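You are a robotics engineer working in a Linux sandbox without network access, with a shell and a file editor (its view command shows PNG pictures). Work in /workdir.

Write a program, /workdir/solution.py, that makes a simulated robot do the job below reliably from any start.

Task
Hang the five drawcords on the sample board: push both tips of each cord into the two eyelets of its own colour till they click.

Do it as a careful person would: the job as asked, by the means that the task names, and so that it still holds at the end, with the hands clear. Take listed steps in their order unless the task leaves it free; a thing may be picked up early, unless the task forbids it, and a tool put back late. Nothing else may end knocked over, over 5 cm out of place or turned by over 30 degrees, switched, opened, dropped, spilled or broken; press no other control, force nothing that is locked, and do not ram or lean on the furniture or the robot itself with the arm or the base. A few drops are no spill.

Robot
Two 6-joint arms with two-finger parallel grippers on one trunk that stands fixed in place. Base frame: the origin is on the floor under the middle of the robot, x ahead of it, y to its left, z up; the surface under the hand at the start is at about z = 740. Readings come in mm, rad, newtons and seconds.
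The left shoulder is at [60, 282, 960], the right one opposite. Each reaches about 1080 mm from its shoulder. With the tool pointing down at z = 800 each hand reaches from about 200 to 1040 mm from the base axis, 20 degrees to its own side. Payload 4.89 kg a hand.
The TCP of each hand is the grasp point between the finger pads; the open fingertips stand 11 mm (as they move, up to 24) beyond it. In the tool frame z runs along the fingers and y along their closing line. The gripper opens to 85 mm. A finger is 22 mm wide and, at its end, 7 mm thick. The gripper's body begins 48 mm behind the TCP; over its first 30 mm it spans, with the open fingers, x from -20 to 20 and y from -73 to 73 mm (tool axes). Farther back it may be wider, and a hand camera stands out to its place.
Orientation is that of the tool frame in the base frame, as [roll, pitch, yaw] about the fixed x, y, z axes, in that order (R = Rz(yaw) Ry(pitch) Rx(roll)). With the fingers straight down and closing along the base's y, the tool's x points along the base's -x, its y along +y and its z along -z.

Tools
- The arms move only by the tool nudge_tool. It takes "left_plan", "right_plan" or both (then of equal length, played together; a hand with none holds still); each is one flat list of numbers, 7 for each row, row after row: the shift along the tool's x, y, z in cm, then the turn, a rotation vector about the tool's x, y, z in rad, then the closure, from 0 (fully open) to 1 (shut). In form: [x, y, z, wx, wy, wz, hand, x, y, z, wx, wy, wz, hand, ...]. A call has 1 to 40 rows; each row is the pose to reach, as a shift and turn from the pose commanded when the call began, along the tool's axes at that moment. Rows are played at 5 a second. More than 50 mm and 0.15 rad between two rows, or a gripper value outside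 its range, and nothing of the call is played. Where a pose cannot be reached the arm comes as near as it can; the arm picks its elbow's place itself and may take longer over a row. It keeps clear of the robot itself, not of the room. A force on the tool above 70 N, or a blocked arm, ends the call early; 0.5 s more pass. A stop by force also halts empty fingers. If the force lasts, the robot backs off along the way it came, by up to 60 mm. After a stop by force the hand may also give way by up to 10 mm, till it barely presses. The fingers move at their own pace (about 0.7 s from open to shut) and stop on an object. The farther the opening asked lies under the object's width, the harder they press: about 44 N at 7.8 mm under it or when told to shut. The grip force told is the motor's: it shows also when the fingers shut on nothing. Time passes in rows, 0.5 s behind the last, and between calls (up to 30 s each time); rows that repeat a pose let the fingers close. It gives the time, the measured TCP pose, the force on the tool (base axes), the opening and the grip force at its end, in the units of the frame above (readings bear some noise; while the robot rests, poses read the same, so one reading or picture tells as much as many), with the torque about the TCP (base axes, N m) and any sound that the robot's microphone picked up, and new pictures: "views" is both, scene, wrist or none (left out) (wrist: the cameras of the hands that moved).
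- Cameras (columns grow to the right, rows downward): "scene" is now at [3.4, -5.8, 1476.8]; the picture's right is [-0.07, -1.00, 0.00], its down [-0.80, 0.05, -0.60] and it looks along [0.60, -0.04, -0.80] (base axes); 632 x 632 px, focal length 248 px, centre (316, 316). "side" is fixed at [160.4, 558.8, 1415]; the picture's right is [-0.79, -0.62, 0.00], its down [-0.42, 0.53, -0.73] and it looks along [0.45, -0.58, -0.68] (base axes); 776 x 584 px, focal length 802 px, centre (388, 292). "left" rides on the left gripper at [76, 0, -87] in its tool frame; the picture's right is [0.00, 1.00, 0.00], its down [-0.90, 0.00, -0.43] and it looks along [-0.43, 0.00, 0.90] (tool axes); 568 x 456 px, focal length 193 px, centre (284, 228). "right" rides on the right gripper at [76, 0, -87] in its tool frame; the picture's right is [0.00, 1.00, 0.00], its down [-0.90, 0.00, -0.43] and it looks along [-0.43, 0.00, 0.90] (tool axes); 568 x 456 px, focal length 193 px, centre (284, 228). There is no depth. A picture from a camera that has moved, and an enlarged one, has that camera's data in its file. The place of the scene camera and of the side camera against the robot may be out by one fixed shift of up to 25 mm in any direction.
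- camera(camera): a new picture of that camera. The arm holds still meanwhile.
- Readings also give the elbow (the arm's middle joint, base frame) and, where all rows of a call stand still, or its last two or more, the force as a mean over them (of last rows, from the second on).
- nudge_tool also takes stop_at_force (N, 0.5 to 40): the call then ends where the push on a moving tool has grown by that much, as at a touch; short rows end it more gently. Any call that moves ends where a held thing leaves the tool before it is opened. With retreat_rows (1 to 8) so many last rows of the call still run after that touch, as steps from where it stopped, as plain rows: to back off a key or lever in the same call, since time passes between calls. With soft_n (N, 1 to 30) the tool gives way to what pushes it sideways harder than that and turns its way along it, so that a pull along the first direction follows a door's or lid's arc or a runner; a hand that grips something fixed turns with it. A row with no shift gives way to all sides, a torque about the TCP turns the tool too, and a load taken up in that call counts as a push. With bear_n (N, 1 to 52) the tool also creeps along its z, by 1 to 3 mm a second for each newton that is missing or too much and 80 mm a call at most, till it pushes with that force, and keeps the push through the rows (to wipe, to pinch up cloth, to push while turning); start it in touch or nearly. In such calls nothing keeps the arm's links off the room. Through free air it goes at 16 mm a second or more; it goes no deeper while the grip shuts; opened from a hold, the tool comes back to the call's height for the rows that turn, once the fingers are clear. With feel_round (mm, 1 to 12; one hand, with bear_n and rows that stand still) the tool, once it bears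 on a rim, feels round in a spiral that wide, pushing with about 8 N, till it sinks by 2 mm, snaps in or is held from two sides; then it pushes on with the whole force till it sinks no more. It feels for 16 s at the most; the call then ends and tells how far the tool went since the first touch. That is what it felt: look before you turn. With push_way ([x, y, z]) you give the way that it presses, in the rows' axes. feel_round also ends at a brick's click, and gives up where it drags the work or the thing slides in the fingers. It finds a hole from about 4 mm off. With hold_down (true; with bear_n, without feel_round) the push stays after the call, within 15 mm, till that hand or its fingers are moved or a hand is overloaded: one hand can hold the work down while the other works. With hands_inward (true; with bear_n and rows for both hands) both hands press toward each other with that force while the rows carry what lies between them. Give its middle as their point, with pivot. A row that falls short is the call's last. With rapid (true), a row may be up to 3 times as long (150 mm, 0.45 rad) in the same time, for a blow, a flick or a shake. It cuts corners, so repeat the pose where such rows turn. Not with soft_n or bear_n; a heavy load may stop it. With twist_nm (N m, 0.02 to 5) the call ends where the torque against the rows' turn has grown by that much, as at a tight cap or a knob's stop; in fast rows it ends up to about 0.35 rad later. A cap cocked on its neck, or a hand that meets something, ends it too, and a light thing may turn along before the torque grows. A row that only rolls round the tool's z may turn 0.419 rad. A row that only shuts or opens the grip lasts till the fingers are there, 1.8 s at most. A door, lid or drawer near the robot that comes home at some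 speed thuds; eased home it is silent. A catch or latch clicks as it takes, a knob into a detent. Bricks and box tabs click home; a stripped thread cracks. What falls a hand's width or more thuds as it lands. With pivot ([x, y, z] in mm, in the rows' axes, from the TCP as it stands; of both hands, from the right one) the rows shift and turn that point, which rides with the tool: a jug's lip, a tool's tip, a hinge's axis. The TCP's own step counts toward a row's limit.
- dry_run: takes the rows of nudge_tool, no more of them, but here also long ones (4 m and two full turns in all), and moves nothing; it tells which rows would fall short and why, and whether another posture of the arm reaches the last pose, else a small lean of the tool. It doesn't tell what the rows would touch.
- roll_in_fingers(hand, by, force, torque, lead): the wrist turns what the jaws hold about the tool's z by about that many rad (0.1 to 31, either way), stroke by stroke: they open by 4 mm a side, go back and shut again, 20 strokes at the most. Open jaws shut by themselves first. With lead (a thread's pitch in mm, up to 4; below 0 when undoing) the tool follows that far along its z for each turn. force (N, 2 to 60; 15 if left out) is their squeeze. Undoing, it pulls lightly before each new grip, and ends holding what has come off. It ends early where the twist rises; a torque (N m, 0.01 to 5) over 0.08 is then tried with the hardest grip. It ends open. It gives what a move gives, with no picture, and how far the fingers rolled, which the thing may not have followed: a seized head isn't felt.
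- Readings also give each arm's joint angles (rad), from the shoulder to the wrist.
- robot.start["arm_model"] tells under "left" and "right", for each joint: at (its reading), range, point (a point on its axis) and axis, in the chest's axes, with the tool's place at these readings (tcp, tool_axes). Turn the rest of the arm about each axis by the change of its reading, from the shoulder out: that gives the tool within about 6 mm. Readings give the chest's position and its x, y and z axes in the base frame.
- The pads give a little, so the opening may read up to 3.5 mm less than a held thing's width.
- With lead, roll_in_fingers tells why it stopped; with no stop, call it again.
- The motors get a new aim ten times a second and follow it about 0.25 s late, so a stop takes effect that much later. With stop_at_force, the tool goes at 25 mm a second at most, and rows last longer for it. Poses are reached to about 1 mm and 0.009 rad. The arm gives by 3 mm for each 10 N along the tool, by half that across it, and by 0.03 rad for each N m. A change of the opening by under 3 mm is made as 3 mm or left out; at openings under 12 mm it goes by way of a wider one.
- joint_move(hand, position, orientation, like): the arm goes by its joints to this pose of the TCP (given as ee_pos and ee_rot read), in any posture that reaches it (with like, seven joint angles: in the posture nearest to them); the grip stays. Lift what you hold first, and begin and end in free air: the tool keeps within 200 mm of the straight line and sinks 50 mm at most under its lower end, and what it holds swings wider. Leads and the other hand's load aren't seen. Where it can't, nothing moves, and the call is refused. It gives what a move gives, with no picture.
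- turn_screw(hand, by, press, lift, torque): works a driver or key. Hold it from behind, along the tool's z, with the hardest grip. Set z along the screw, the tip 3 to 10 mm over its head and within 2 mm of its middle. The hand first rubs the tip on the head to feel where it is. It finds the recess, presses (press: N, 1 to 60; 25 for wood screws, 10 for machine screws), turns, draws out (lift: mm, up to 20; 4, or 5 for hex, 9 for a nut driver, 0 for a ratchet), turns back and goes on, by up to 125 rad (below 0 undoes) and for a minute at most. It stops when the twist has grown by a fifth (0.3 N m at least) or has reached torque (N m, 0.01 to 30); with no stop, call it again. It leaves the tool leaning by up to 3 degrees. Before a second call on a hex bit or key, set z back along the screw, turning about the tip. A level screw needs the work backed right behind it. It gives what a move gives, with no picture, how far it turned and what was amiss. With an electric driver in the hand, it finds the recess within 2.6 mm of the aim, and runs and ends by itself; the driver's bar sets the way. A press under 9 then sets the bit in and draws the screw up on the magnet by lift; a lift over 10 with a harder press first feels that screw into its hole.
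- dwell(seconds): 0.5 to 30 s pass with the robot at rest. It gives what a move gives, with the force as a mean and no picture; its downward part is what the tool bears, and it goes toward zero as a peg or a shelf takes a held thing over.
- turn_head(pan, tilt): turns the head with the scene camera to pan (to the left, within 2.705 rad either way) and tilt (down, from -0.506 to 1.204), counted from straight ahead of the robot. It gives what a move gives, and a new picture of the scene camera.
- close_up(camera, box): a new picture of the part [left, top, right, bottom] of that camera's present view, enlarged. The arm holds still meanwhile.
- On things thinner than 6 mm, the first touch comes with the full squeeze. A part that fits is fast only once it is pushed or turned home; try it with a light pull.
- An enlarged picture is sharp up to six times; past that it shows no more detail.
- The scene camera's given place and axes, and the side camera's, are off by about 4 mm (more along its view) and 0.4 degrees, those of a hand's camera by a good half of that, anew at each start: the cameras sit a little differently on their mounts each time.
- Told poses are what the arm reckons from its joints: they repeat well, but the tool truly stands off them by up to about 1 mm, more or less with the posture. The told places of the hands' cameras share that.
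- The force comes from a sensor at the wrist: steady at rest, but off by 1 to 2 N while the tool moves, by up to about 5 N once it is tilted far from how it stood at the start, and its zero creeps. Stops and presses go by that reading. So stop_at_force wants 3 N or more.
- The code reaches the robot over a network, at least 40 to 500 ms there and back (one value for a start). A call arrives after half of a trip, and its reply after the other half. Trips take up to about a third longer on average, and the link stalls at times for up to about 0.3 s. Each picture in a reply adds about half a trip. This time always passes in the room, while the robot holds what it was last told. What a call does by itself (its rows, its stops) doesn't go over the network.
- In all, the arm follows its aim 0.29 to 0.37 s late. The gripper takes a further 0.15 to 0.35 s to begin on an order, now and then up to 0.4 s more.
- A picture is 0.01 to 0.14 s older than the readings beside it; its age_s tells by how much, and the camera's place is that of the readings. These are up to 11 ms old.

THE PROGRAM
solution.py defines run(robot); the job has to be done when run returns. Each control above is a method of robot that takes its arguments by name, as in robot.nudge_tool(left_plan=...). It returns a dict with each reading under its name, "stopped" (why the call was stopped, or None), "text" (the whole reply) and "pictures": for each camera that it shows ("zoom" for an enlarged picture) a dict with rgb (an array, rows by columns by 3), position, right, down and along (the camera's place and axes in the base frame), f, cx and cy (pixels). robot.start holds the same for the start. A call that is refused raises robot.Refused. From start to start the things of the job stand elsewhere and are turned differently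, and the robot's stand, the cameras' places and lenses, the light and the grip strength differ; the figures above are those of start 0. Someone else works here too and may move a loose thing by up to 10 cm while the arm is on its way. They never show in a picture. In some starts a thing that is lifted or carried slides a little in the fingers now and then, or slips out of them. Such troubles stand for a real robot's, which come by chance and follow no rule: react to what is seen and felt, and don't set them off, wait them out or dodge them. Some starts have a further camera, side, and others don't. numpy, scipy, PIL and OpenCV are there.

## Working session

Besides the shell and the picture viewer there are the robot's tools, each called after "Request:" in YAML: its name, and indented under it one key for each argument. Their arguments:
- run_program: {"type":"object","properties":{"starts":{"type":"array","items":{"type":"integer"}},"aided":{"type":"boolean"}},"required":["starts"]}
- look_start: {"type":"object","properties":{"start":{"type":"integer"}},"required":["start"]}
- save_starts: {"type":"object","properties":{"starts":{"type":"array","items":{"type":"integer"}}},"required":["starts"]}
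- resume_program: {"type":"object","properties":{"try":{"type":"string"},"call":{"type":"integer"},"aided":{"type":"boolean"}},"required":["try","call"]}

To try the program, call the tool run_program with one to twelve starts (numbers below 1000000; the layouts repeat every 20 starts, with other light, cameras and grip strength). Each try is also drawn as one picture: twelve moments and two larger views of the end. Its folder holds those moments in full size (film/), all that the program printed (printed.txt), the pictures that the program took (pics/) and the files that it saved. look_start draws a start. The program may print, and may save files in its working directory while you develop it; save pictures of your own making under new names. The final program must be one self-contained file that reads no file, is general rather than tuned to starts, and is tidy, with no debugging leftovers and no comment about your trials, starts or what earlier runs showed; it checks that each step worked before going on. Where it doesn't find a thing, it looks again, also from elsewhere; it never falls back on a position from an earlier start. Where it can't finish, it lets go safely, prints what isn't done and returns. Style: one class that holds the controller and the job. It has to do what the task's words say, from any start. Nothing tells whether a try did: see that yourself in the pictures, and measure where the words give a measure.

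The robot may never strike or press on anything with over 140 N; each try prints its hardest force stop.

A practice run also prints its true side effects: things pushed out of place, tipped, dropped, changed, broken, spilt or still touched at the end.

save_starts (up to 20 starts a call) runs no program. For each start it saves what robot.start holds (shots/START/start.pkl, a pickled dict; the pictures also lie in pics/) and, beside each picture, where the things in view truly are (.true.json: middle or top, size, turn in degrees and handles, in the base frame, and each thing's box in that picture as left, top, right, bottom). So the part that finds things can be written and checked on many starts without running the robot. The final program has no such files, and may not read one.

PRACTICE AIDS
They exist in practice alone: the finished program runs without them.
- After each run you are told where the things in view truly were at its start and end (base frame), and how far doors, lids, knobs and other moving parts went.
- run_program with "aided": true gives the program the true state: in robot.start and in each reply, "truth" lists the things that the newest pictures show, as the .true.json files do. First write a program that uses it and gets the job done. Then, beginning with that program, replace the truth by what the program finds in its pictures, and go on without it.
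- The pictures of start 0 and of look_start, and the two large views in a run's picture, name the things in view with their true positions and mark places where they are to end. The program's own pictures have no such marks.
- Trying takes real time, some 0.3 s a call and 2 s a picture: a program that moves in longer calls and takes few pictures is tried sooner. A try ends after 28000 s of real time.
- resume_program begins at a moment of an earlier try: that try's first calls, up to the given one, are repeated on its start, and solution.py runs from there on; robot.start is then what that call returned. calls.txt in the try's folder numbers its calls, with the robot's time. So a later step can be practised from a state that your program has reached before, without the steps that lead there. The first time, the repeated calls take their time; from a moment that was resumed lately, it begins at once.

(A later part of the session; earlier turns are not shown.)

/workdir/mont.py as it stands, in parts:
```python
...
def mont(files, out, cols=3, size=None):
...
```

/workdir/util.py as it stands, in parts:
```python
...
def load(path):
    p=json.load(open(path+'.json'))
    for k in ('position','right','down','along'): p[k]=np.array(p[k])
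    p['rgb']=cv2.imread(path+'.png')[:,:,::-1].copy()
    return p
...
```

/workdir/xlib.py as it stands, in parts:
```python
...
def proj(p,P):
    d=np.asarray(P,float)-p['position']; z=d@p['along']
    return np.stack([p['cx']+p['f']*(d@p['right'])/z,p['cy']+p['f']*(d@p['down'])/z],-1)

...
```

Request:
run_program:
  starts: [101,102,103,104,105,106,107,108,109,110,112,114]
  aided: true

```text
start 101: the program ran to its end; ended at 23 s after 21 calls; force stops 0; side effects: none; picture: runs/009_start101/film.png
truly, at the start (base frame, mm): red drawcord middle [509.0, 51.0, 743.0]; red cord tip middle [583.0, 101.0, 746.0], turned -70.0 degrees; red cord tip middle [597.0, 62.0, 746.0], turned -70.0 degrees; yellow drawcord middle [569.0, 149.0, 743.0]; yellow cord tip middle [658.0, 154.0, 746.0], turned -100.0 degrees; yellow cord tip middle [650.0, 113.0, 746.0], turned -100.0 degrees; blue drawcord middle [487.0, -63.0, 743.0]; blue cord tip middle [576.0, -63.0, 746.0], turned -104.0 degrees; blue cord tip middle [566.0, -104.0, 746.0], turned -104.0 degrees; white drawcord middle [577.0, -87.0, 746.0]; white cord tip middle [663.0, -85.0, 746.0], turned -99.0 degrees; white cord tip middle [656.0, -126.0, 746.0], turned -99.0 degrees; black drawcord middle [634.0, -270.0, 743.0]; black cord tip middle [718.0, -241.0, 746.0], turned -84.0 degrees; black cord tip middle [722.0, -283.0, 746.0], turned -84.0 degrees; large lock spring middle [500.0, 290.0, 763.0], turned -90.0 degrees
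truly, at the end (base frame, mm): red drawcord middle [509.0, 51.0, 743.0]; red cord tip middle [583.0, 101.0, 746.0], turned -70.0 degrees; red cord tip middle [597.0, 62.0, 746.0], turned -70.0 degrees; yellow drawcord middle [569.0, 149.0, 743.0]; yellow cord tip middle [658.0, 154.0, 746.0], turned -100.0 degrees; yellow cord tip middle [650.0, 113.0, 746.0], turned -100.0 degrees; blue drawcord middle [487.0, -63.0, 743.0]; blue cord tip middle [576.0, -63.0, 746.0], turned -104.0 degrees; blue cord tip middle [566.0, -104.0, 746.0], turned -104.0 degrees; white drawcord middle [577.0, -87.0, 746.0]; white cord tip middle [663.0, -85.0, 746.0], turned -99.0 degrees; white cord tip middle [656.0, -126.0, 746.0], turned -99.0 degrees; black drawcord middle [634.0, -270.0, 743.0]; black cord tip middle [718.0, -241.0, 746.0], turned -84.0 degrees; black cord tip middle [722.0, -283.0, 746.0], turned -84.0 degrees; large lock spring middle [500.0, 404.0, 763.0], turned -90.0 degrees

start 102: the program ran to its end; ended at 28 s after 21 calls; force stops 0; side effects: none; picture: runs/009_start102/film.png
truly, at the start (base frame, mm): red drawcord middle [550.0, 111.0, 743.0]; red cord tip middle [639.0, 100.0, 746.0], turned -111.0 degrees; red cord tip middle [624.0, 61.0, 746.0], turned -111.0 degrees; yellow drawcord middle [511.0, 201.0, 743.0]; yellow cord tip middle [594.0, 233.0, 746.0], turned -83.0 degrees; yellow cord tip middle [599.0, 191.0, 746.0], turned -83.0 degrees; blue drawcord middle [537.0, -86.0, 743.0]; blue cord tip middle [626.0, -83.0, 746.0], turned -102.0 degrees; blue cord tip middle [617.0, -124.0, 746.0], turned -102.0 degrees; white drawcord middle [568.0, -9.0, 743.0]; white cord tip middle [653.0, 17.0, 746.0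], turned -87.0 degrees; white cord tip middle [655.0, -25.0, 746.0], turned -87.0 degrees; black drawcord middle [653.0, -286.0, 743.0]; black cord tip middle [721.0, -229.0, 746.0], turned -63.0 degrees; black cord tip middle [740.0, -266.0, 746.0], turned -63.0 degrees; large lock housing middle [685.0, 374.0, 766.0], turned -90.0 degrees
truly, at the end (base frame, mm): red drawcord middle [550.0, 111.0, 743.0]; red cord tip middle [639.0, 100.0, 746.0], turned -111.0 degrees; red cord tip middle [624.0, 61.0, 746.0], turned -111.0 degrees; yellow drawcord middle [511.0, 201.0, 743.0]; yellow cord tip middle [594.0, 233.0, 746.0], turned -83.0 degrees; yellow cord tip middle [599.0, 191.0, 746.0], turned -83.0 degrees; blue drawcord middle [537.0, -86.0, 743.0]; blue cord tip middle [626.0, -83.0, 746.0], turned -102.0 degrees; blue cord tip middle [617.0, -124.0, 746.0], turned -102.0 degrees; white drawcord middle [568.0, -9.0, 743.0]; white cord tip middle [653.0, 17.0, 746.0], turned -87.0 degrees; white cord tip middle [655.0, -25.0, 746.0], turned -87.0 degrees; black drawcord middle [653.0, -286.0, 743.0]; black cord tip middle [721.0, -229.0, 746.0], turned -63.0 degrees; black cord tip middle [740.0, -266.0, 746.0], turned -63.0 degrees; large lock spring middle [500.0, 404.0, 763.0], turned -90.0 degrees

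start 103: the program ran to its end; ended at 25 s after 21 calls; force stops 0; side effects: none; picture: runs/009_start103/film.png
truly, at the start (base frame, mm): red drawcord middle [558.0, 44.0, 743.0]; red cord tip middle [621.0, 106.0, 746.0], turned -59.0 degrees; red cord tip middle [642.0, 70.0, 746.0], turned -59.0 degrees; yellow drawcord middle [555.0, 236.0, 743.0]; yellow cord tip middle [644.0, 222.0, 746.0], turned -117.0 degrees; yellow cord tip middle [626.0, 185.0, 746.0], turned -116.0 degrees; blue drawcord middle [580.0, -129.0, 743.0]; blue cord tip middle [644.0, -67.0, 746.0], turned -60.0 degrees; blue cord tip middle [665.0, -103.0, 746.0], turned -60.0 degrees; white drawcord middle [496.0, -31.0, 743.0]; white cord tip middle [580.0, -2.0, 746.0], turned -84.0 degrees; white cord tip middle [584.0, -44.0, 746.0], turned -84.0 degrees; black drawcord middle [560.0, -204.0, 743.0]; black cord tip middle [636.0, -157.0, 746.0], turned -72.0 degrees; black cord tip middle [649.0, -197.0, 746.0], turned -72.0 degrees; large lock spring middle [500.0, 290.0, 763.0], turned -90.0 degrees
truly, at the end (base frame, mm): red drawcord middle [558.0, 44.0, 743.0]; red cord tip middle [621.0, 106.0, 746.0], turned -59.0 degrees; red cord tip middle [642.0, 70.0, 746.0], turned -59.0 degrees; yellow drawcord middle [555.0, 236.0, 743.0]; yellow cord tip middle [644.0, 222.0, 746.0], turned -117.0 degrees; yellow cord tip middle [626.0, 185.0, 746.0], turned -116.0 degrees; blue drawcord middle [580.0, -129.0, 743.0]; blue cord tip middle [644.0, -67.0, 746.0], turned -60.0 degrees; blue cord tip middle [665.0, -103.0, 746.0], turned -60.0 degrees; white drawcord middle [496.0, -31.0, 743.0]; white cord tip middle [580.0, -2.0, 746.0], turned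 -84.0 degrees; white cord tip middle [584.0, -44.0, 746.0], turned -84.0 degrees; black drawcord middle [560.0, -204.0, 743.0]; black cord tip middle [636.0, -157.0, 746.0], turned -72.0 degrees; black cord tip middle [649.0, -197.0, 746.0], turned -72.0 degrees; large lock spring middle [500.0, 328.0, 763.0], turned -90.0 degrees

start 104: the program ran to its end; ended at 22 s after 21 calls; force stops 0; side effects: none; picture: runs/009_start104/film.png
truly, at the start (base frame, mm): red drawcord middle [514.0, 31.0, 743.0]; red cord tip middle [579.0, 90.0, 746.0], turned -64.0 degrees; red cord tip middle [602.0, 52.0, 746.0], turned -63.0 degrees; yellow drawcord middle [635.0, 208.0, 743.0]; yellow cord tip middle [704.0, 264.0, 746.0], turned -65.0 degrees; yellow cord tip middle [722.0, 225.0, 746.0], turned -65.0 degrees; blue drawcord middle [575.0, -93.0, 743.0]; blue cord tip middle [663.0, -75.0, 746.0], turned -93.0 degrees; blue cord tip middle [661.0, -117.0, 746.0], turned -93.0 degrees; white drawcord middle [494.0, 12.0, 745.0]; white cord tip middle [586.0, 11.0, 746.0], turned -104.0 degrees; white cord tip middle [569.0, -34.0, 746.0], turned -105.0 degrees; black drawcord middle [458.0, -212.0, 743.0]; black cord tip middle [525.0, -153.0, 746.0], turned -62.0 degrees; black cord tip middle [545.0, -190.0, 746.0], turned -62.0 degrees; large lock housing middle [685.0, 374.0, 766.0], turned -90.0 degrees
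truly, at the end (base frame, mm): red drawcord middle [514.0, 31.0, 743.0]; red cord tip middle [579.0, 90.0, 746.0], turned -64.0 degrees; red cord tip middle [602.0, 52.0, 746.0], turned -63.0 degrees; yellow drawcord middle [635.0, 208.0, 743.0]; yellow cord tip middle [704.0, 264.0, 746.0], turned -65.0 degrees; yellow cord tip middle [722.0, 225.0, 746.0], turned -65.0 degrees; blue drawcord middle [575.0, -93.0, 743.0]; blue cord tip middle [663.0, -75.0, 746.0], turned -93.0 degrees; blue cord tip middle [661.0, -117.0, 746.0], turned -93.0 degrees; white drawcord middle [494.0, 12.0, 745.0]; white cord tip middle [586.0, 11.0, 746.0], turned -104.0 degrees; white cord tip middle [569.0, -34.0, 746.0], turned -105.0 degrees; black drawcord middle [458.0, -212.0, 743.0]; black cord tip middle [525.0, -153.0, 746.0], turned -62.0 degrees; black cord tip middle [545.0, -190.0, 746.0], turned -62.0 degrees; large lock spring middle [500.0, 328.0, 763.0], turned -90.0 degrees

start 105: the program ran to its end; ended at 27 s after 21 calls; force stops 0; side effects: none; picture: runs/009_start105/film.png
truly, at the start (base frame, mm): red drawcord middle [503.0, 46.0, 747.0]; red cord tip middle [588.0, 34.0, 746.0], turned 91.0 degrees; red cord tip middle [579.0, 16.0, 747.0], turned 59.0 degrees; yellow drawcord middle [563.0, 165.0, 744.0]; yellow cord tip middle [647.0, 181.0, 746.0], turned -93.0 degrees; yellow cord tip middle [649.0, 162.0, 746.0], turned -78.0 degrees; blue drawcord middle [521.0, -106.0, 743.0]; blue cord tip middle [600.0, -65.0, 746.0], turned -76.0 degrees; blue cord tip middle [610.0, -105.0, 746.0], turned -76.0 degrees; white drawcord middle [567.0, 116.0, 745.0]; white cord tip middle [644.0, 79.0, 746.0], turned -130.0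 degrees; white cord tip middle [631.0, 58.0, 746.0], turned -119.0 degrees; black drawcord middle [545.0, -241.0, 743.0]; black cord tip middle [629.0, -214.0, 746.0], turned -85.0 degrees; black cord tip middle [632.0, -256.0, 746.0], turned -85.0 degrees; spring rack middle [500.0, 347.0, 750.0], turned -90.0 degrees
truly, at the end (base frame, mm): red drawcord middle [503.0, 46.0, 747.0]; red cord tip middle [588.0, 34.0, 746.0], turned 91.0 degrees; red cord tip middle [579.0, 16.0, 747.0], turned 59.0 degrees; yellow drawcord middle [563.0, 165.0, 744.0]; yellow cord tip middle [647.0, 181.0, 746.0], turned -93.0 degrees; yellow cord tip middle [649.0, 162.0, 746.0], turned -78.0 degrees; blue drawcord middle [521.0, -106.0, 743.0]; blue cord tip middle [600.0, -65.0, 746.0], turned -76.0 degrees; blue cord tip middle [610.0, -105.0, 746.0], turned -76.0 degrees; white drawcord middle [567.0, 116.0, 745.0]; white cord tip middle [644.0, 79.0, 746.0], turned -130.0 degrees; white cord tip middle [631.0, 58.0, 746.0], turned -119.0 degrees; black drawcord middle [545.0, -241.0, 743.0]; black cord tip middle [629.0, -214.0, 746.0], turned -85.0 degrees; black cord tip middle [632.0, -256.0, 746.0], turned -85.0 degrees; large lock plunger middle [500.0, 491.0, 760.0], turned -90.0 degrees

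start 106: the program ran to its end; ended at 25 s after 21 calls; force stops 0; side effects: none; picture: runs/009_start106/film.png
truly, at the start (base frame, mm): red drawcord middle [491.0, 39.0, 743.0]; red cord tip middle [562.0, 92.0, 746.0], turned -67.0 degrees; red cord tip middle [579.0, 53.0, 746.0], turned -67.0 degrees; yellow drawcord middle [549.0, 212.0, 743.0]; yellow cord tip middle [635.0, 233.0, 746.0], turned -90.0 degrees; yellow cord tip middle [635.0, 191.0, 746.0], turned -90.0 degrees; blue drawcord middle [584.0, -92.0, 743.0]; blue cord tip middle [669.0, -85.0, 746.0], turned -101.0 degrees; blue cord tip middle [669.0, -126.0, 746.0], turned -100.0 degrees; white drawcord middle [513.0, -23.0, 743.0]; white cord tip middle [599.0, -3.0, 746.0], turned -88.0 degrees; white cord tip middle [596.0, -24.0, 746.0], turned -75.0 degrees; black drawcord middle [550.0, -217.0, 743.0]; black cord tip middle [639.0, -213.0, 746.0], turned -101.0 degrees; black cord tip middle [631.0, -254.0, 746.0], turned -101.0 degrees; large lock housing middle [685.0, 374.0, 766.0], turned -90.0 degrees
truly, at the end (base frame, mm): red drawcord middle [491.0, 39.0, 743.0]; red cord tip middle [562.0, 92.0, 746.0], turned -67.0 degrees; red cord tip middle [579.0, 53.0, 746.0], turned -67.0 degrees; yellow drawcord middle [549.0, 212.0, 743.0]; yellow cord tip middle [635.0, 233.0, 746.0], turned -90.0 degrees; yellow cord tip middle [635.0, 191.0, 746.0], turned -90.0 degrees; blue drawcord middle [584.0, -92.0, 743.0]; blue cord tip middle [669.0, -85.0, 746.0], turned -101.0 degrees; blue cord tip middle [669.0, -126.0, 746.0], turned -100.0 degrees; white drawcord middle [513.0, -23.0, 743.0]; white cord tip middle [599.0, -3.0, 746.0], turned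 -88.0 degrees; white cord tip middle [596.0, -24.0, 746.0], turned -75.0 degrees; black drawcord middle [550.0, -217.0, 743.0]; black cord tip middle [639.0, -213.0, 746.0], turned -101.0 degrees; black cord tip middle [631.0, -254.0, 746.0], turned -101.0 degrees; large lock spring middle [500.0, 404.0, 763.0], turned -90.0 degrees

start 107: the program ran to its end; ended at 21 s after 21 calls; force stops 0; side effects: none; picture: runs/009_start107/film.png
truly, at the start (base frame, mm): red drawcord middle [482.0, 103.0, 745.0]; red cord tip middle [568.0, 105.0, 746.0], turned -105.0 degrees; red cord tip middle [564.0, 64.0, 746.0], turned -102.0 degrees; yellow drawcord middle [481.0, 161.0, 745.0]; yellow cord tip middle [566.0, 182.0, 746.0], turned -90.0 degrees; yellow cord tip middle [567.0, 151.0, 746.0], turned -83.0 degrees; blue drawcord middle [511.0, -57.0, 743.0]; blue cord tip middle [598.0, -74.0, 746.0], turned -115.0 degrees; blue cord tip middle [580.0, -112.0, 746.0], turned -115.0 degrees; white drawcord middle [550.0, 77.0, 744.0]; white cord tip middle [641.0, 74.0, 746.0], turned -112.0 degrees; white cord tip middle [625.0, 35.0, 746.0], turned -112.0 degrees; black drawcord middle [531.0, -226.0, 743.0]; black cord tip middle [617.0, -204.0, 746.0], turned -89.0 degrees; black cord tip middle [617.0, -246.0, 746.0], turned -89.0 degrees; large lock spring middle [500.0, 290.0, 763.0], turned -90.0 degrees
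truly, at the end (base frame, mm): red drawcord middle [482.0, 103.0, 745.0]; red cord tip middle [568.0, 105.0, 746.0], turned -105.0 degrees; red cord tip middle [564.0, 64.0, 746.0], turned -102.0 degrees; yellow drawcord middle [481.0, 161.0, 745.0]; yellow cord tip middle [566.0, 182.0, 746.0], turned -90.0 degrees; yellow cord tip middle [567.0, 151.0, 746.0], turned -83.0 degrees; blue drawcord middle [511.0, -57.0, 743.0]; blue cord tip middle [598.0, -74.0, 746.0], turned -115.0 degrees; blue cord tip middle [580.0, -112.0, 746.0], turned -115.0 degrees; white drawcord middle [550.0, 77.0, 744.0]; white cord tip middle [641.0, 74.0, 746.0], turned -112.0 degrees; white cord tip middle [625.0, 35.0, 746.0], turned -112.0 degrees; black drawcord middle [531.0, -226.0, 743.0]; black cord tip middle [617.0, -204.0, 746.0], turned -89.0 degrees; black cord tip middle [617.0, -246.0, 746.0], turned -89.0 degrees; large lock plunger middle [500.0, 491.0, 760.0], turned -90.0 degrees

start 108: the program ran to its end; ended at 24 s after 21 calls; force stops 0; side effects: none; picture: runs/009_start108/film.png
truly, at the start (base frame, mm): red drawcord middle [535.0, 103.0, 743.0]; red cord tip middle [624.0, 106.0, 746.0], turned -102.0 degrees; red cord tip middle [615.0, 65.0, 746.0], turned -102.0 degrees; yellow drawcord middle [633.0, 278.0, 743.0]; yellow cord tip middle [723.0, 261.0, 746.0], turned -113.0 degrees; yellow cord tip middle [702.0, 226.0, 746.0], turned -112.0 degrees; blue drawcord middle [472.0, -82.0, 743.0]; blue cord tip middle [559.0, -65.0, 746.0], turned -93.0 degrees; blue cord tip middle [557.0, -107.0, 746.0], turned -93.0 degrees; white drawcord middle [543.0, 10.0, 743.0]; white cord tip middle [631.0, 14.0, 746.0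], turned -101.0 degrees; white cord tip middle [623.0, -27.0, 746.0], turned -101.0 degrees; black drawcord middle [447.0, -171.0, 743.0]; black cord tip middle [533.0, -146.0, 746.0], turned -87.0 degrees; black cord tip middle [535.0, -188.0, 746.0], turned -87.0 degrees; large lock spring middle [500.0, 290.0, 763.0], turned -90.0 degrees
truly, at the end (base frame, mm): red drawcord middle [535.0, 103.0, 743.0]; red cord tip middle [624.0, 106.0, 746.0], turned -102.0 degrees; red cord tip middle [615.0, 65.0, 746.0], turned -102.0 degrees; yellow drawcord middle [633.0, 278.0, 743.0]; yellow cord tip middle [723.0, 261.0, 746.0], turned -113.0 degrees; yellow cord tip middle [702.0, 226.0, 746.0], turned -112.0 degrees; blue drawcord middle [472.0, -82.0, 743.0]; blue cord tip middle [559.0, -65.0, 746.0], turned -93.0 degrees; blue cord tip middle [557.0, -107.0, 746.0], turned -93.0 degrees; white drawcord middle [543.0, 10.0, 743.0]; white cord tip middle [631.0, 14.0, 746.0], turned -101.0 degrees; white cord tip middle [623.0, -27.0, 746.0], turned -101.0 degrees; black drawcord middle [447.0, -171.0, 743.0]; black cord tip middle [533.0, -146.0, 746.0], turned -87.0 degrees; black cord tip middle [535.0, -188.0, 746.0], turned -87.0 degrees; large lock spring middle [500.0, 404.0, 763.0], turned -90.0 degrees

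start 109: the program ran to its end; ended at 23 s after 21 calls; force stops 0; side effects: none; picture: runs/009_start109/film.png
truly, at the start (base frame, mm): red drawcord middle [523.0, 102.0, 743.0]; red cord tip middle [612.0, 103.0, 746.0], turned -103.0 degrees; red cord tip middle [603.0, 62.0, 746.0], turned -103.0 degrees; yellow drawcord middle [501.0, 194.0, 743.0]; yellow cord tip middle [590.0, 186.0, 746.0], turned -109.0 degrees; yellow cord tip middle [576.0, 147.0, 746.0], turned -109.0 degrees; blue drawcord middle [469.0, -50.0, 744.0]; blue cord tip middle [558.0, -59.0, 746.0], turned -109.0 degrees; blue cord tip middle [547.0, -88.0, 747.0], turned -102.0 degrees; white drawcord middle [556.0, -21.0, 743.0]; white cord tip middle [645.0, -17.0, 746.0], turned -101.0 degrees; white cord tip middle [637.0, -58.0, 746.0], turned -101.0 degrees; black drawcord middle [533.0, -103.0, 743.0]; black cord tip middle [625.0, -122.0, 746.0], turned -114.0 degrees; black cord tip middle [593.0, -168.0, 746.0], turned -121.0 degrees; large lock spring middle [500.0, 290.0, 763.0], turned -90.0 degrees
truly, at the end (base frame, mm): red drawcord middle [523.0, 102.0, 743.0]; red cord tip middle [612.0, 103.0, 746.0], turned -103.0 degrees; red cord tip middle [603.0, 62.0, 746.0], turned -103.0 degrees; yellow drawcord middle [501.0, 194.0, 743.0]; yellow cord tip middle [590.0, 186.0, 746.0], turned -109.0 degrees; yellow cord tip middle [576.0, 147.0, 746.0], turned -109.0 degrees; blue drawcord middle [469.0, -50.0, 744.0]; blue cord tip middle [558.0, -59.0, 746.0], turned -109.0 degrees; blue cord tip middle [547.0, -88.0, 747.0], turned -102.0 degrees; white drawcord middle [556.0, -21.0, 743.0]; white cord tip middle [645.0, -17.0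, 746.0], turned -101.0 degrees; white cord tip middle [637.0, -58.0, 746.0], turned -101.0 degrees; black drawcord middle [533.0, -103.0, 743.0]; black cord tip middle [625.0, -122.0, 746.0], turned -114.0 degrees; black cord tip middle [593.0, -168.0, 746.0], turned -121.0 degrees; large lock spring middle [500.0, 404.0, 763.0], turned -90.0 degrees

start 110: the program ran to its end; ended at 22 s after 21 calls; force stops 0; side effects: none; picture: runs/009_start110/film.png
truly, at the start (base frame, mm): red drawcord middle [496.0, 76.0, 743.0]; red cord tip middle [578.0, 111.0, 746.0], turned -81.0 degrees; red cord tip middle [584.0, 69.0, 746.0], turned -81.0 degrees; yellow drawcord middle [532.0, 138.0, 743.0]; yellow cord tip middle [598.0, 188.0, 746.0], turned -55.0 degrees; yellow cord tip middle [622.0, 153.0, 746.0], turned -55.0 degrees; blue drawcord middle [508.0, -94.0, 743.0]; blue cord tip middle [594.0, -71.0, 746.0], turned -89.0 degrees; blue cord tip middle [595.0, -113.0, 746.0], turned -89.0 degrees; white drawcord middle [570.0, -25.0, 743.0]; white cord tip middle [657.0, -6.0, 746.0], turned -91.0 degrees; white cord tip middle [656.0, -48.0, 746.0], turned -91.0 degrees; black drawcord middle [554.0, -211.0, 743.0]; black cord tip middle [642.0, -200.0, 746.0], turned -96.0 degrees; black cord tip middle [637.0, -242.0, 746.0], turned -96.0 degrees; large lock housing middle [685.0, 374.0, 766.0], turned -90.0 degrees
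truly, at the end (base frame, mm): red drawcord middle [496.0, 76.0, 743.0]; red cord tip middle [578.0, 111.0, 746.0], turned -81.0 degrees; red cord tip middle [584.0, 69.0, 746.0], turned -81.0 degrees; yellow drawcord middle [532.0, 138.0, 743.0]; yellow cord tip middle [598.0, 188.0, 746.0], turned -55.0 degrees; yellow cord tip middle [622.0, 153.0, 746.0], turned -55.0 degrees; blue drawcord middle [508.0, -94.0, 743.0]; blue cord tip middle [594.0, -71.0, 746.0], turned -89.0 degrees; blue cord tip middle [595.0, -113.0, 746.0], turned -89.0 degrees; white drawcord middle [570.0, -25.0, 743.0]; white cord tip middle [657.0, -6.0, 746.0], turned -91.0 degrees; white cord tip middle [656.0, -48.0, 746.0], turned -91.0 degrees; black drawcord middle [554.0, -211.0, 743.0]; black cord tip middle [642.0, -200.0, 746.0], turned -96.0 degrees; black cord tip middle [637.0, -242.0, 746.0], turned -96.0 degrees; large lock spring middle [500.0, 328.0, 763.0], turned -90.0 degrees

start 112: the program ran to its end; ended at 27 s after 21 calls; force stops 0; side effects: none; picture: runs/009_start112/film.png
truly, at the start (base frame, mm): red drawcord middle [569.0, -3.0, 743.0]; red cord tip middle [647.0, 40.0, 746.0], turned -75.0 degrees; red cord tip middle [658.0, -1.0, 746.0], turned -75.0 degrees; yellow drawcord middle [609.0, 106.0, 743.0]; yellow cord tip middle [696.0, 120.0, 746.0], turned -94.0 degrees; yellow cord tip middle [693.0, 78.0, 746.0], turned -94.0 degrees; blue drawcord middle [607.0, -163.0, 745.0]; blue cord tip middle [691.0, -121.0, 746.0], turned -77.0 degrees; blue cord tip middle [695.0, -189.0, 752.0], turned -92.0 degrees; white drawcord middle [598.0, -66.0, 743.0]; white cord tip middle [682.0, -37.0, 746.0], turned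 -85.0 degrees; white cord tip middle [686.0, -79.0, 746.0], turned -85.0 degrees; black drawcord middle [633.0, -185.0, 743.0]; black cord tip middle [718.0, -210.0, 746.0], turned -120.0 degrees; black cord tip middle [696.0, -246.0, 746.0], turned -120.0 degrees; spring rack middle [550.0, 297.0, 750.0], turned -90.0 degrees
truly, at the end (base frame, mm): red drawcord middle [569.0, -3.0, 743.0]; red cord tip middle [647.0, 40.0, 746.0], turned -75.0 degrees; red cord tip middle [658.0, -1.0, 746.0], turned -75.0 degrees; yellow drawcord middle [609.0, 106.0, 743.0]; yellow cord tip middle [696.0, 120.0, 746.0], turned -94.0 degrees; yellow cord tip middle [693.0, 78.0, 746.0], turned -94.0 degrees; blue drawcord middle [607.0, -163.0, 745.0]; blue cord tip middle [691.0, -121.0, 746.0], turned -77.0 degrees; blue cord tip middle [695.0, -189.0, 752.0], turned -92.0 degrees; white drawcord middle [598.0, -66.0, 743.0]; white cord tip middle [682.0, -37.0, 746.0], turned -85.0 degrees; white cord tip middle [686.0, -79.0, 746.0], turned -85.0 degrees; black drawcord middle [633.0, -185.0, 743.0]; black cord tip middle [718.0, -210.0, 746.0], turned -120.0 degrees; black cord tip middle [696.0, -246.0, 746.0], turned -120.0 degrees; large lock plunger middle [550.0, 441.0, 760.0], turned -90.0 degrees

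start 114: the program ran to its end; ended at 22 s after 21 calls; force stops 0; side effects: none; picture: runs/009_start114/film.png
truly, at the start (base frame, mm): red drawcord middle [481.0, 27.0, 743.0]; red cord tip middle [545.0, 88.0, 746.0], turned -60.0 degrees; red cord tip middle [566.0, 52.0, 746.0], turned -60.0 degrees; yellow drawcord middle [637.0, 237.0, 743.0]; yellow cord tip middle [722.0, 262.0, 746.0], turned -87.0 degrees; yellow cord tip middle [724.0, 220.0, 746.0], turned -87.0 degrees; blue drawcord middle [491.0, -76.0, 743.0]; blue cord tip middle [580.0, -79.0, 746.0], turned -106.0 degrees; blue cord tip middle [569.0, -119.0, 746.0], turned -106.0 degrees; white drawcord middle [572.0, -99.0, 746.0]; white cord tip middle [642.0, -54.0, 746.0], turned -63.0 degrees; white cord tip middle [661.0, -91.0, 746.0], turned -63.0 degrees; black drawcord middle [556.0, -256.0, 743.0]; black cord tip middle [640.0, -226.0, 746.0], turned -84.0 degrees; black cord tip middle [644.0, -268.0, 746.0], turned -84.0 degrees; large lock spring middle [500.0, 290.0, 763.0], turned -90.0 degrees
truly, at the end (base frame, mm): red drawcord middle [481.0, 27.0, 743.0]; red cord tip middle [545.0, 88.0, 746.0], turned -60.0 degrees; red cord tip middle [566.0, 52.0, 746.0], turned -60.0 degrees; yellow drawcord middle [637.0, 237.0, 743.0]; yellow cord tip middle [722.0, 262.0, 746.0], turned -87.0 degrees; yellow cord tip middle [724.0, 220.0, 746.0], turned -87.0 degrees; blue drawcord middle [491.0, -76.0, 743.0]; blue cord tip middle [580.0, -79.0, 746.0], turned -106.0 degrees; blue cord tip middle [569.0, -119.0, 746.0], turned -106.0 degrees; white drawcord middle [572.0, -99.0, 746.0]; white cord tip middle [642.0, -54.0, 746.0], turned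 -63.0 degrees; white cord tip middle [661.0, -91.0, 746.0], turned -63.0 degrees; black drawcord middle [556.0, -256.0, 743.0]; black cord tip middle [640.0, -226.0, 746.0], turned -84.0 degrees; black cord tip middle [644.0, -268.0, 746.0], turned -84.0 degrees; large lock plunger middle [500.0, 491.0, 760.0], turned -90.0 degrees
```

```bash
cd /workdir; cat > data.py <<'EOF'
import pickle,glob,json,numpy as np
def all_data():
    out={}
    for f in sorted(glob.glob('/workdir/runs/00[89]_start*/data.pkl')):
        n=int(f.split('start')[1].split('/')[0]); D=pickle.load(open(f,'rb'))
        th={}
        for c in ['side','scene','left','right']:
            for t in json.load(open(f'/workdir/shots/{n%20}/pics/000_{c}.true.json'))['things']:
                if 'tip' in t['name']: th[(t['name'].split()[0],tuple(t['centre']))]=(t['name'].split()[0],np.array(t['centre']),np.radians(t['yaw']+90))
        D['tips']=list(th.values()); out[n]=D
    return out
EOF
python3 -c "
from data import *; from mont import *; from util import *
A=all_data()
mont([D['far_right']['rgb'][:,:,::-1] for D in A.values()]+[A[104]['close_black']['rgb'][:,:,::-1]],'view/m.png',5,(400,320))
for n,D in A.items():
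    s=f'{n}: '
    for c in ('red','yellow','blue','white','black'):
        p=D['far_left' if c in('red','yellow') else 'far_right']
        L=np.log(p['rgb'].astype('f4')+4); bg=np.median(L.reshape(-1,3),0)
        for t in D['tips']:
            if t[0]==c:
                u,v=proj(p,t[1]-4*np.array([np.cos(t[2]),np.sin(t[2]),0])).astype(int)
                if 3<u<565 and 3<v<453:
                    q=np.median(L[v-2:v+3,u-2:u+3].reshape(-1,3),0)-bg
                    s+=f'{c[:3]} {q[1]:.2f} {q[0]-q[1]:.2f} {q[2]-q[1]:.2f} | '; break
    print(s, np.exp(bg).round())
"
```

```text
111: red -0.34 0.62 0.05 | yel 0.48 -0.18 -0.55 | whi 0.92 -0.36 0.32 | bla -0.33 -0.27 0.30 |  [147. 103.  74.]
115: red -0.18 0.72 0.20 | yel 0.82 -0.13 -0.71 | blu -0.11 -0.76 0.88 | bla -0.56 -0.26 0.26 |  [107.  79.  58.]
101: red -0.51 0.95 0.13 | yel 0.54 -0.05 -1.39 | blu 0.18 -0.81 0.91 | whi 0.90 -0.31 0.28 | bla -0.84 -0.31 0.32 |  [119.  83.  57.]
102: red -0.39 0.87 0.15 | yel 0.60 -0.07 -1.37 | blu 0.05 -0.74 0.89 | whi 0.86 -0.26 0.26 | bla -0.79 -0.25 0.27 |  [88. 62. 44.]
103: red 0.02 0.48 0.24 | yel 0.70 -0.13 -1.01 | blu 0.07 -0.71 0.85 | whi 0.91 -0.29 0.25 | bla -0.33 -0.26 0.30 |  [135. 100.  73.]
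104: red 0.07 0.49 0.27 | yel 0.83 -0.13 -1.00 | blu 0.13 -0.75 0.90 | whi 1.01 -0.28 0.27 | bla 0.03 -0.32 0.30 |  [100.  72.  52.]
105: red -0.15 0.41 0.17 | yel 0.65 -0.16 -1.12 | blu 0.01 -0.77 0.87 | bla -0.44 -0.28 0.30 |  [115.  85.  65.]
106: red 0.07 0.54 0.24 | yel 0.78 -0.08 -1.32 | blu -0.11 -0.78 0.88 | whi 0.84 -0.27 0.24 | bla -0.51 -0.26 0.24 |  [95. 68. 51.]
107: red -0.36 0.83 0.17 | yel 0.77 -0.12 -1.01 | blu 0.06 -0.76 0.90 | whi 0.88 -0.27 0.25 | bla -0.34 -0.28 0.27 |  [86. 62. 44.]
108: red -0.48 0.87 0.10 | yel 0.66 -0.10 -1.34 | blu 0.05 -0.73 0.87 | whi 0.85 -0.24 0.26 | bla -0.42 -0.25 0.30 |  [98. 73. 55.]
109: red -0.30 0.78 0.16 | yel 0.72 -0.10 -1.04 | blu 0.17 -0.65 0.84 | whi 0.98 -0.28 0.25 | bla -0.41 -0.27 0.28 |  [92. 69. 51.]
110: red -0.22 0.71 0.19 | yel 0.78 -0.14 -0.63 | blu 0.03 -0.74 0.87 | whi 0.81 -0.27 0.25 | bla -0.56 -0.28 0.24 |  [116.  79.  55.]
112: red -0.21 0.72 0.14 | yel 0.72 -0.10 -1.22 | blu 0.11 -0.78 0.90 | whi 0.92 -0.27 0.27 | bla -0.56 -0.27 0.26 |  [104.  72.  50.]
114: red -0.15 0.67 0.17 | yel 0.78 -0.09 -1.40 | blu 0.04 -0.74 0.88 | whi 0.98 -0.28 0.25 | bla -0.30 -0.29 0.28 |  [94. 66. 47.]
```

View /workdir/view/m.png

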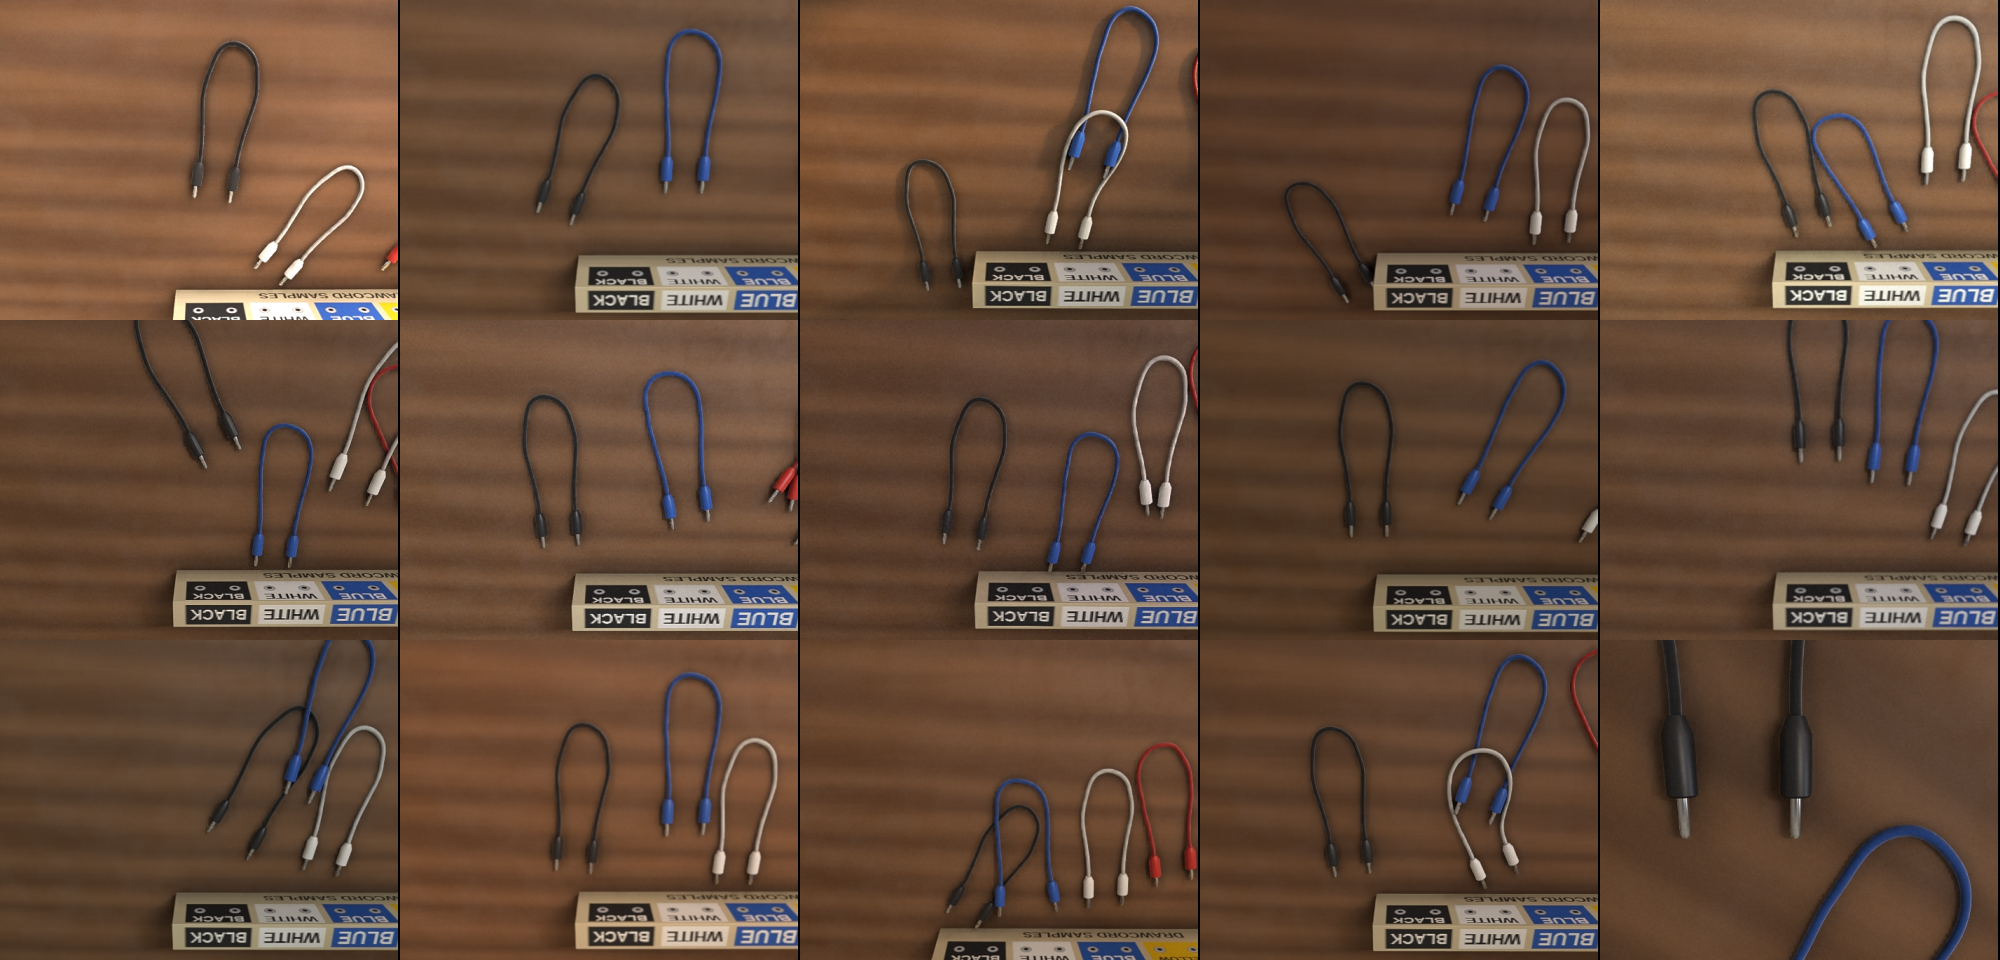

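```bash
cd /workdir; python3 -c "
from data import *; from mont import *; from util import *
A=all_data(); np.set_printoptions(precision=2,suppress=True)
ims=[]
for n,D in A.items():
    s=''
    for h in ('left','right'):
        p=D['fing_'+h]; t,R=p['pose']
        s+=f\"{R.T@(p['position']-t)} {R.T@p['along']*100} {(R.T@p['right'])[[0,2]]*100} w{p['width']} | \"
    print(n,s)
    if len(ims)<12:
        im=D['fing_right']['rgb']; im=np.hstack([im[110:320,10:140],im[110:320,420:560]])
        im=(255*(im/255.)**0.6).astype('u1')
        ims.append(cv2.resize(im,None,fx=1.8,fy=1.8,interpolation=cv2.INTER_CUBIC)[:,:,::-1])
mont(ims,'view/m.png',4)
"
```

```text
111 [ 76.67  -1.18 -87.35] [-43.15  -0.03  90.21] [-0.04  0.01] w85.2 | [ 75.5   0.4 -87.3] [-43.11  -0.06  90.24] [-0.06  0.04] w85.2 | 
115 [ 74.2   -0.71 -87.3 ] [-43.    -0.02  90.29] [-0.13 -0.04] w85.2 | [ 75.81  -0.11 -87.28] [-42.82   0.11  90.37] [-0.09 -0.15] w85.2 | 
101 [ 77.08   0.99 -87.24] [-43.16  -0.14  90.2 ] [-0.    0.15] w85.1 | [ 75.22  -0.11 -87.65] [-42.74   0.04  90.41] [-0.17 -0.12] w85.1 | 
102 [ 76.93   0.89 -87.45] [-43.1   -0.1   90.24] [0.24 0.23] w85.2 | [ 75.03  -0.4  -87.35] [-43.05   0.15  90.27] [ 0.17 -0.1 ] w85.2 | 
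103 [ 76.9    0.99 -87.  ] [-43.01  -0.13  90.28] [0.19 0.24] w85.1 | [ 75.53  -0.61 -87.05] [-43.03   0.07  90.28] [ 0.03 -0.06] w85.1 | 
104 [ 74.5    0.67 -87.8 ] [-42.99  -0.37  90.29] [-0.15  0.35] w85.1 | [ 76.2   -0.58 -87.3 ] [-43.15   0.01  90.21] [-0.04 -0.04] w85.1 | 
105 [ 77.8  -0.1 -86.3] [-42.95   0.08  90.31] [-0.02 -0.1 ] w85.2 | [ 75.1   -0.28 -86.6 ] [-42.99   0.33  90.29] [ 0.09 -0.32] w85.2 | 
106 [ 76.12   0.98 -87.95] [-42.89  -0.15  90.34] [-0.15  0.1 ] w85.2 | [ 75.17  -0.42 -86.85] [-43.09  -0.15  90.23] [-0.08  0.13] w85.2 | 
107 [ 76.48  -1.23 -87.15] [-43.15  -0.13  90.21] [-0.15  0.08] w85.2 | [ 75.31   0.14 -87.38] [-42.88   0.12  90.34] [-0.08 -0.17] w85.2 | 
108 [ 74.78  -0.41 -87.75] [-43.34   0.02  90.12] [-0.14 -0.09] w85.2 | [ 75.63   0.04 -87.65] [-42.93   0.07  90.32] [ 0.01 -0.06] w85.2 | 
109 [ 76.6   -0.69 -87.5 ] [-43.13  -0.22  90.23] [0.06 0.27] w85.2 | [ 74.9   -0.27 -87.3 ] [-43.05   0.15  90.26] [-0.07 -0.19] w85.2 | 
110 [ 74.2   -0.05 -87.7 ] [-42.97  -0.19  90.3 ] [0.04 0.22] w85.1 | [ 75.73  -0.54 -86.85] [-42.91   0.27  90.33] [ 0.08 -0.26] w85.1 | 
112 [ 74.8    0.63 -87.3 ] [-42.97   0.27  90.3 ] [ 0.  -0.3] w85.3 | [ 75.43  -0.71 -87.35] [-42.83   0.47  90.36] [ 0.09 -0.48] w85.3 | 
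114 [ 74.82   1.39 -87.45] [-42.81  -0.08  90.37] [-0.12  0.03] w85.1 | [ 76.1   -0.22 -87.  ] [-43.03  -0.08  90.27] [-0.17  0.02] w85.1 | 
```

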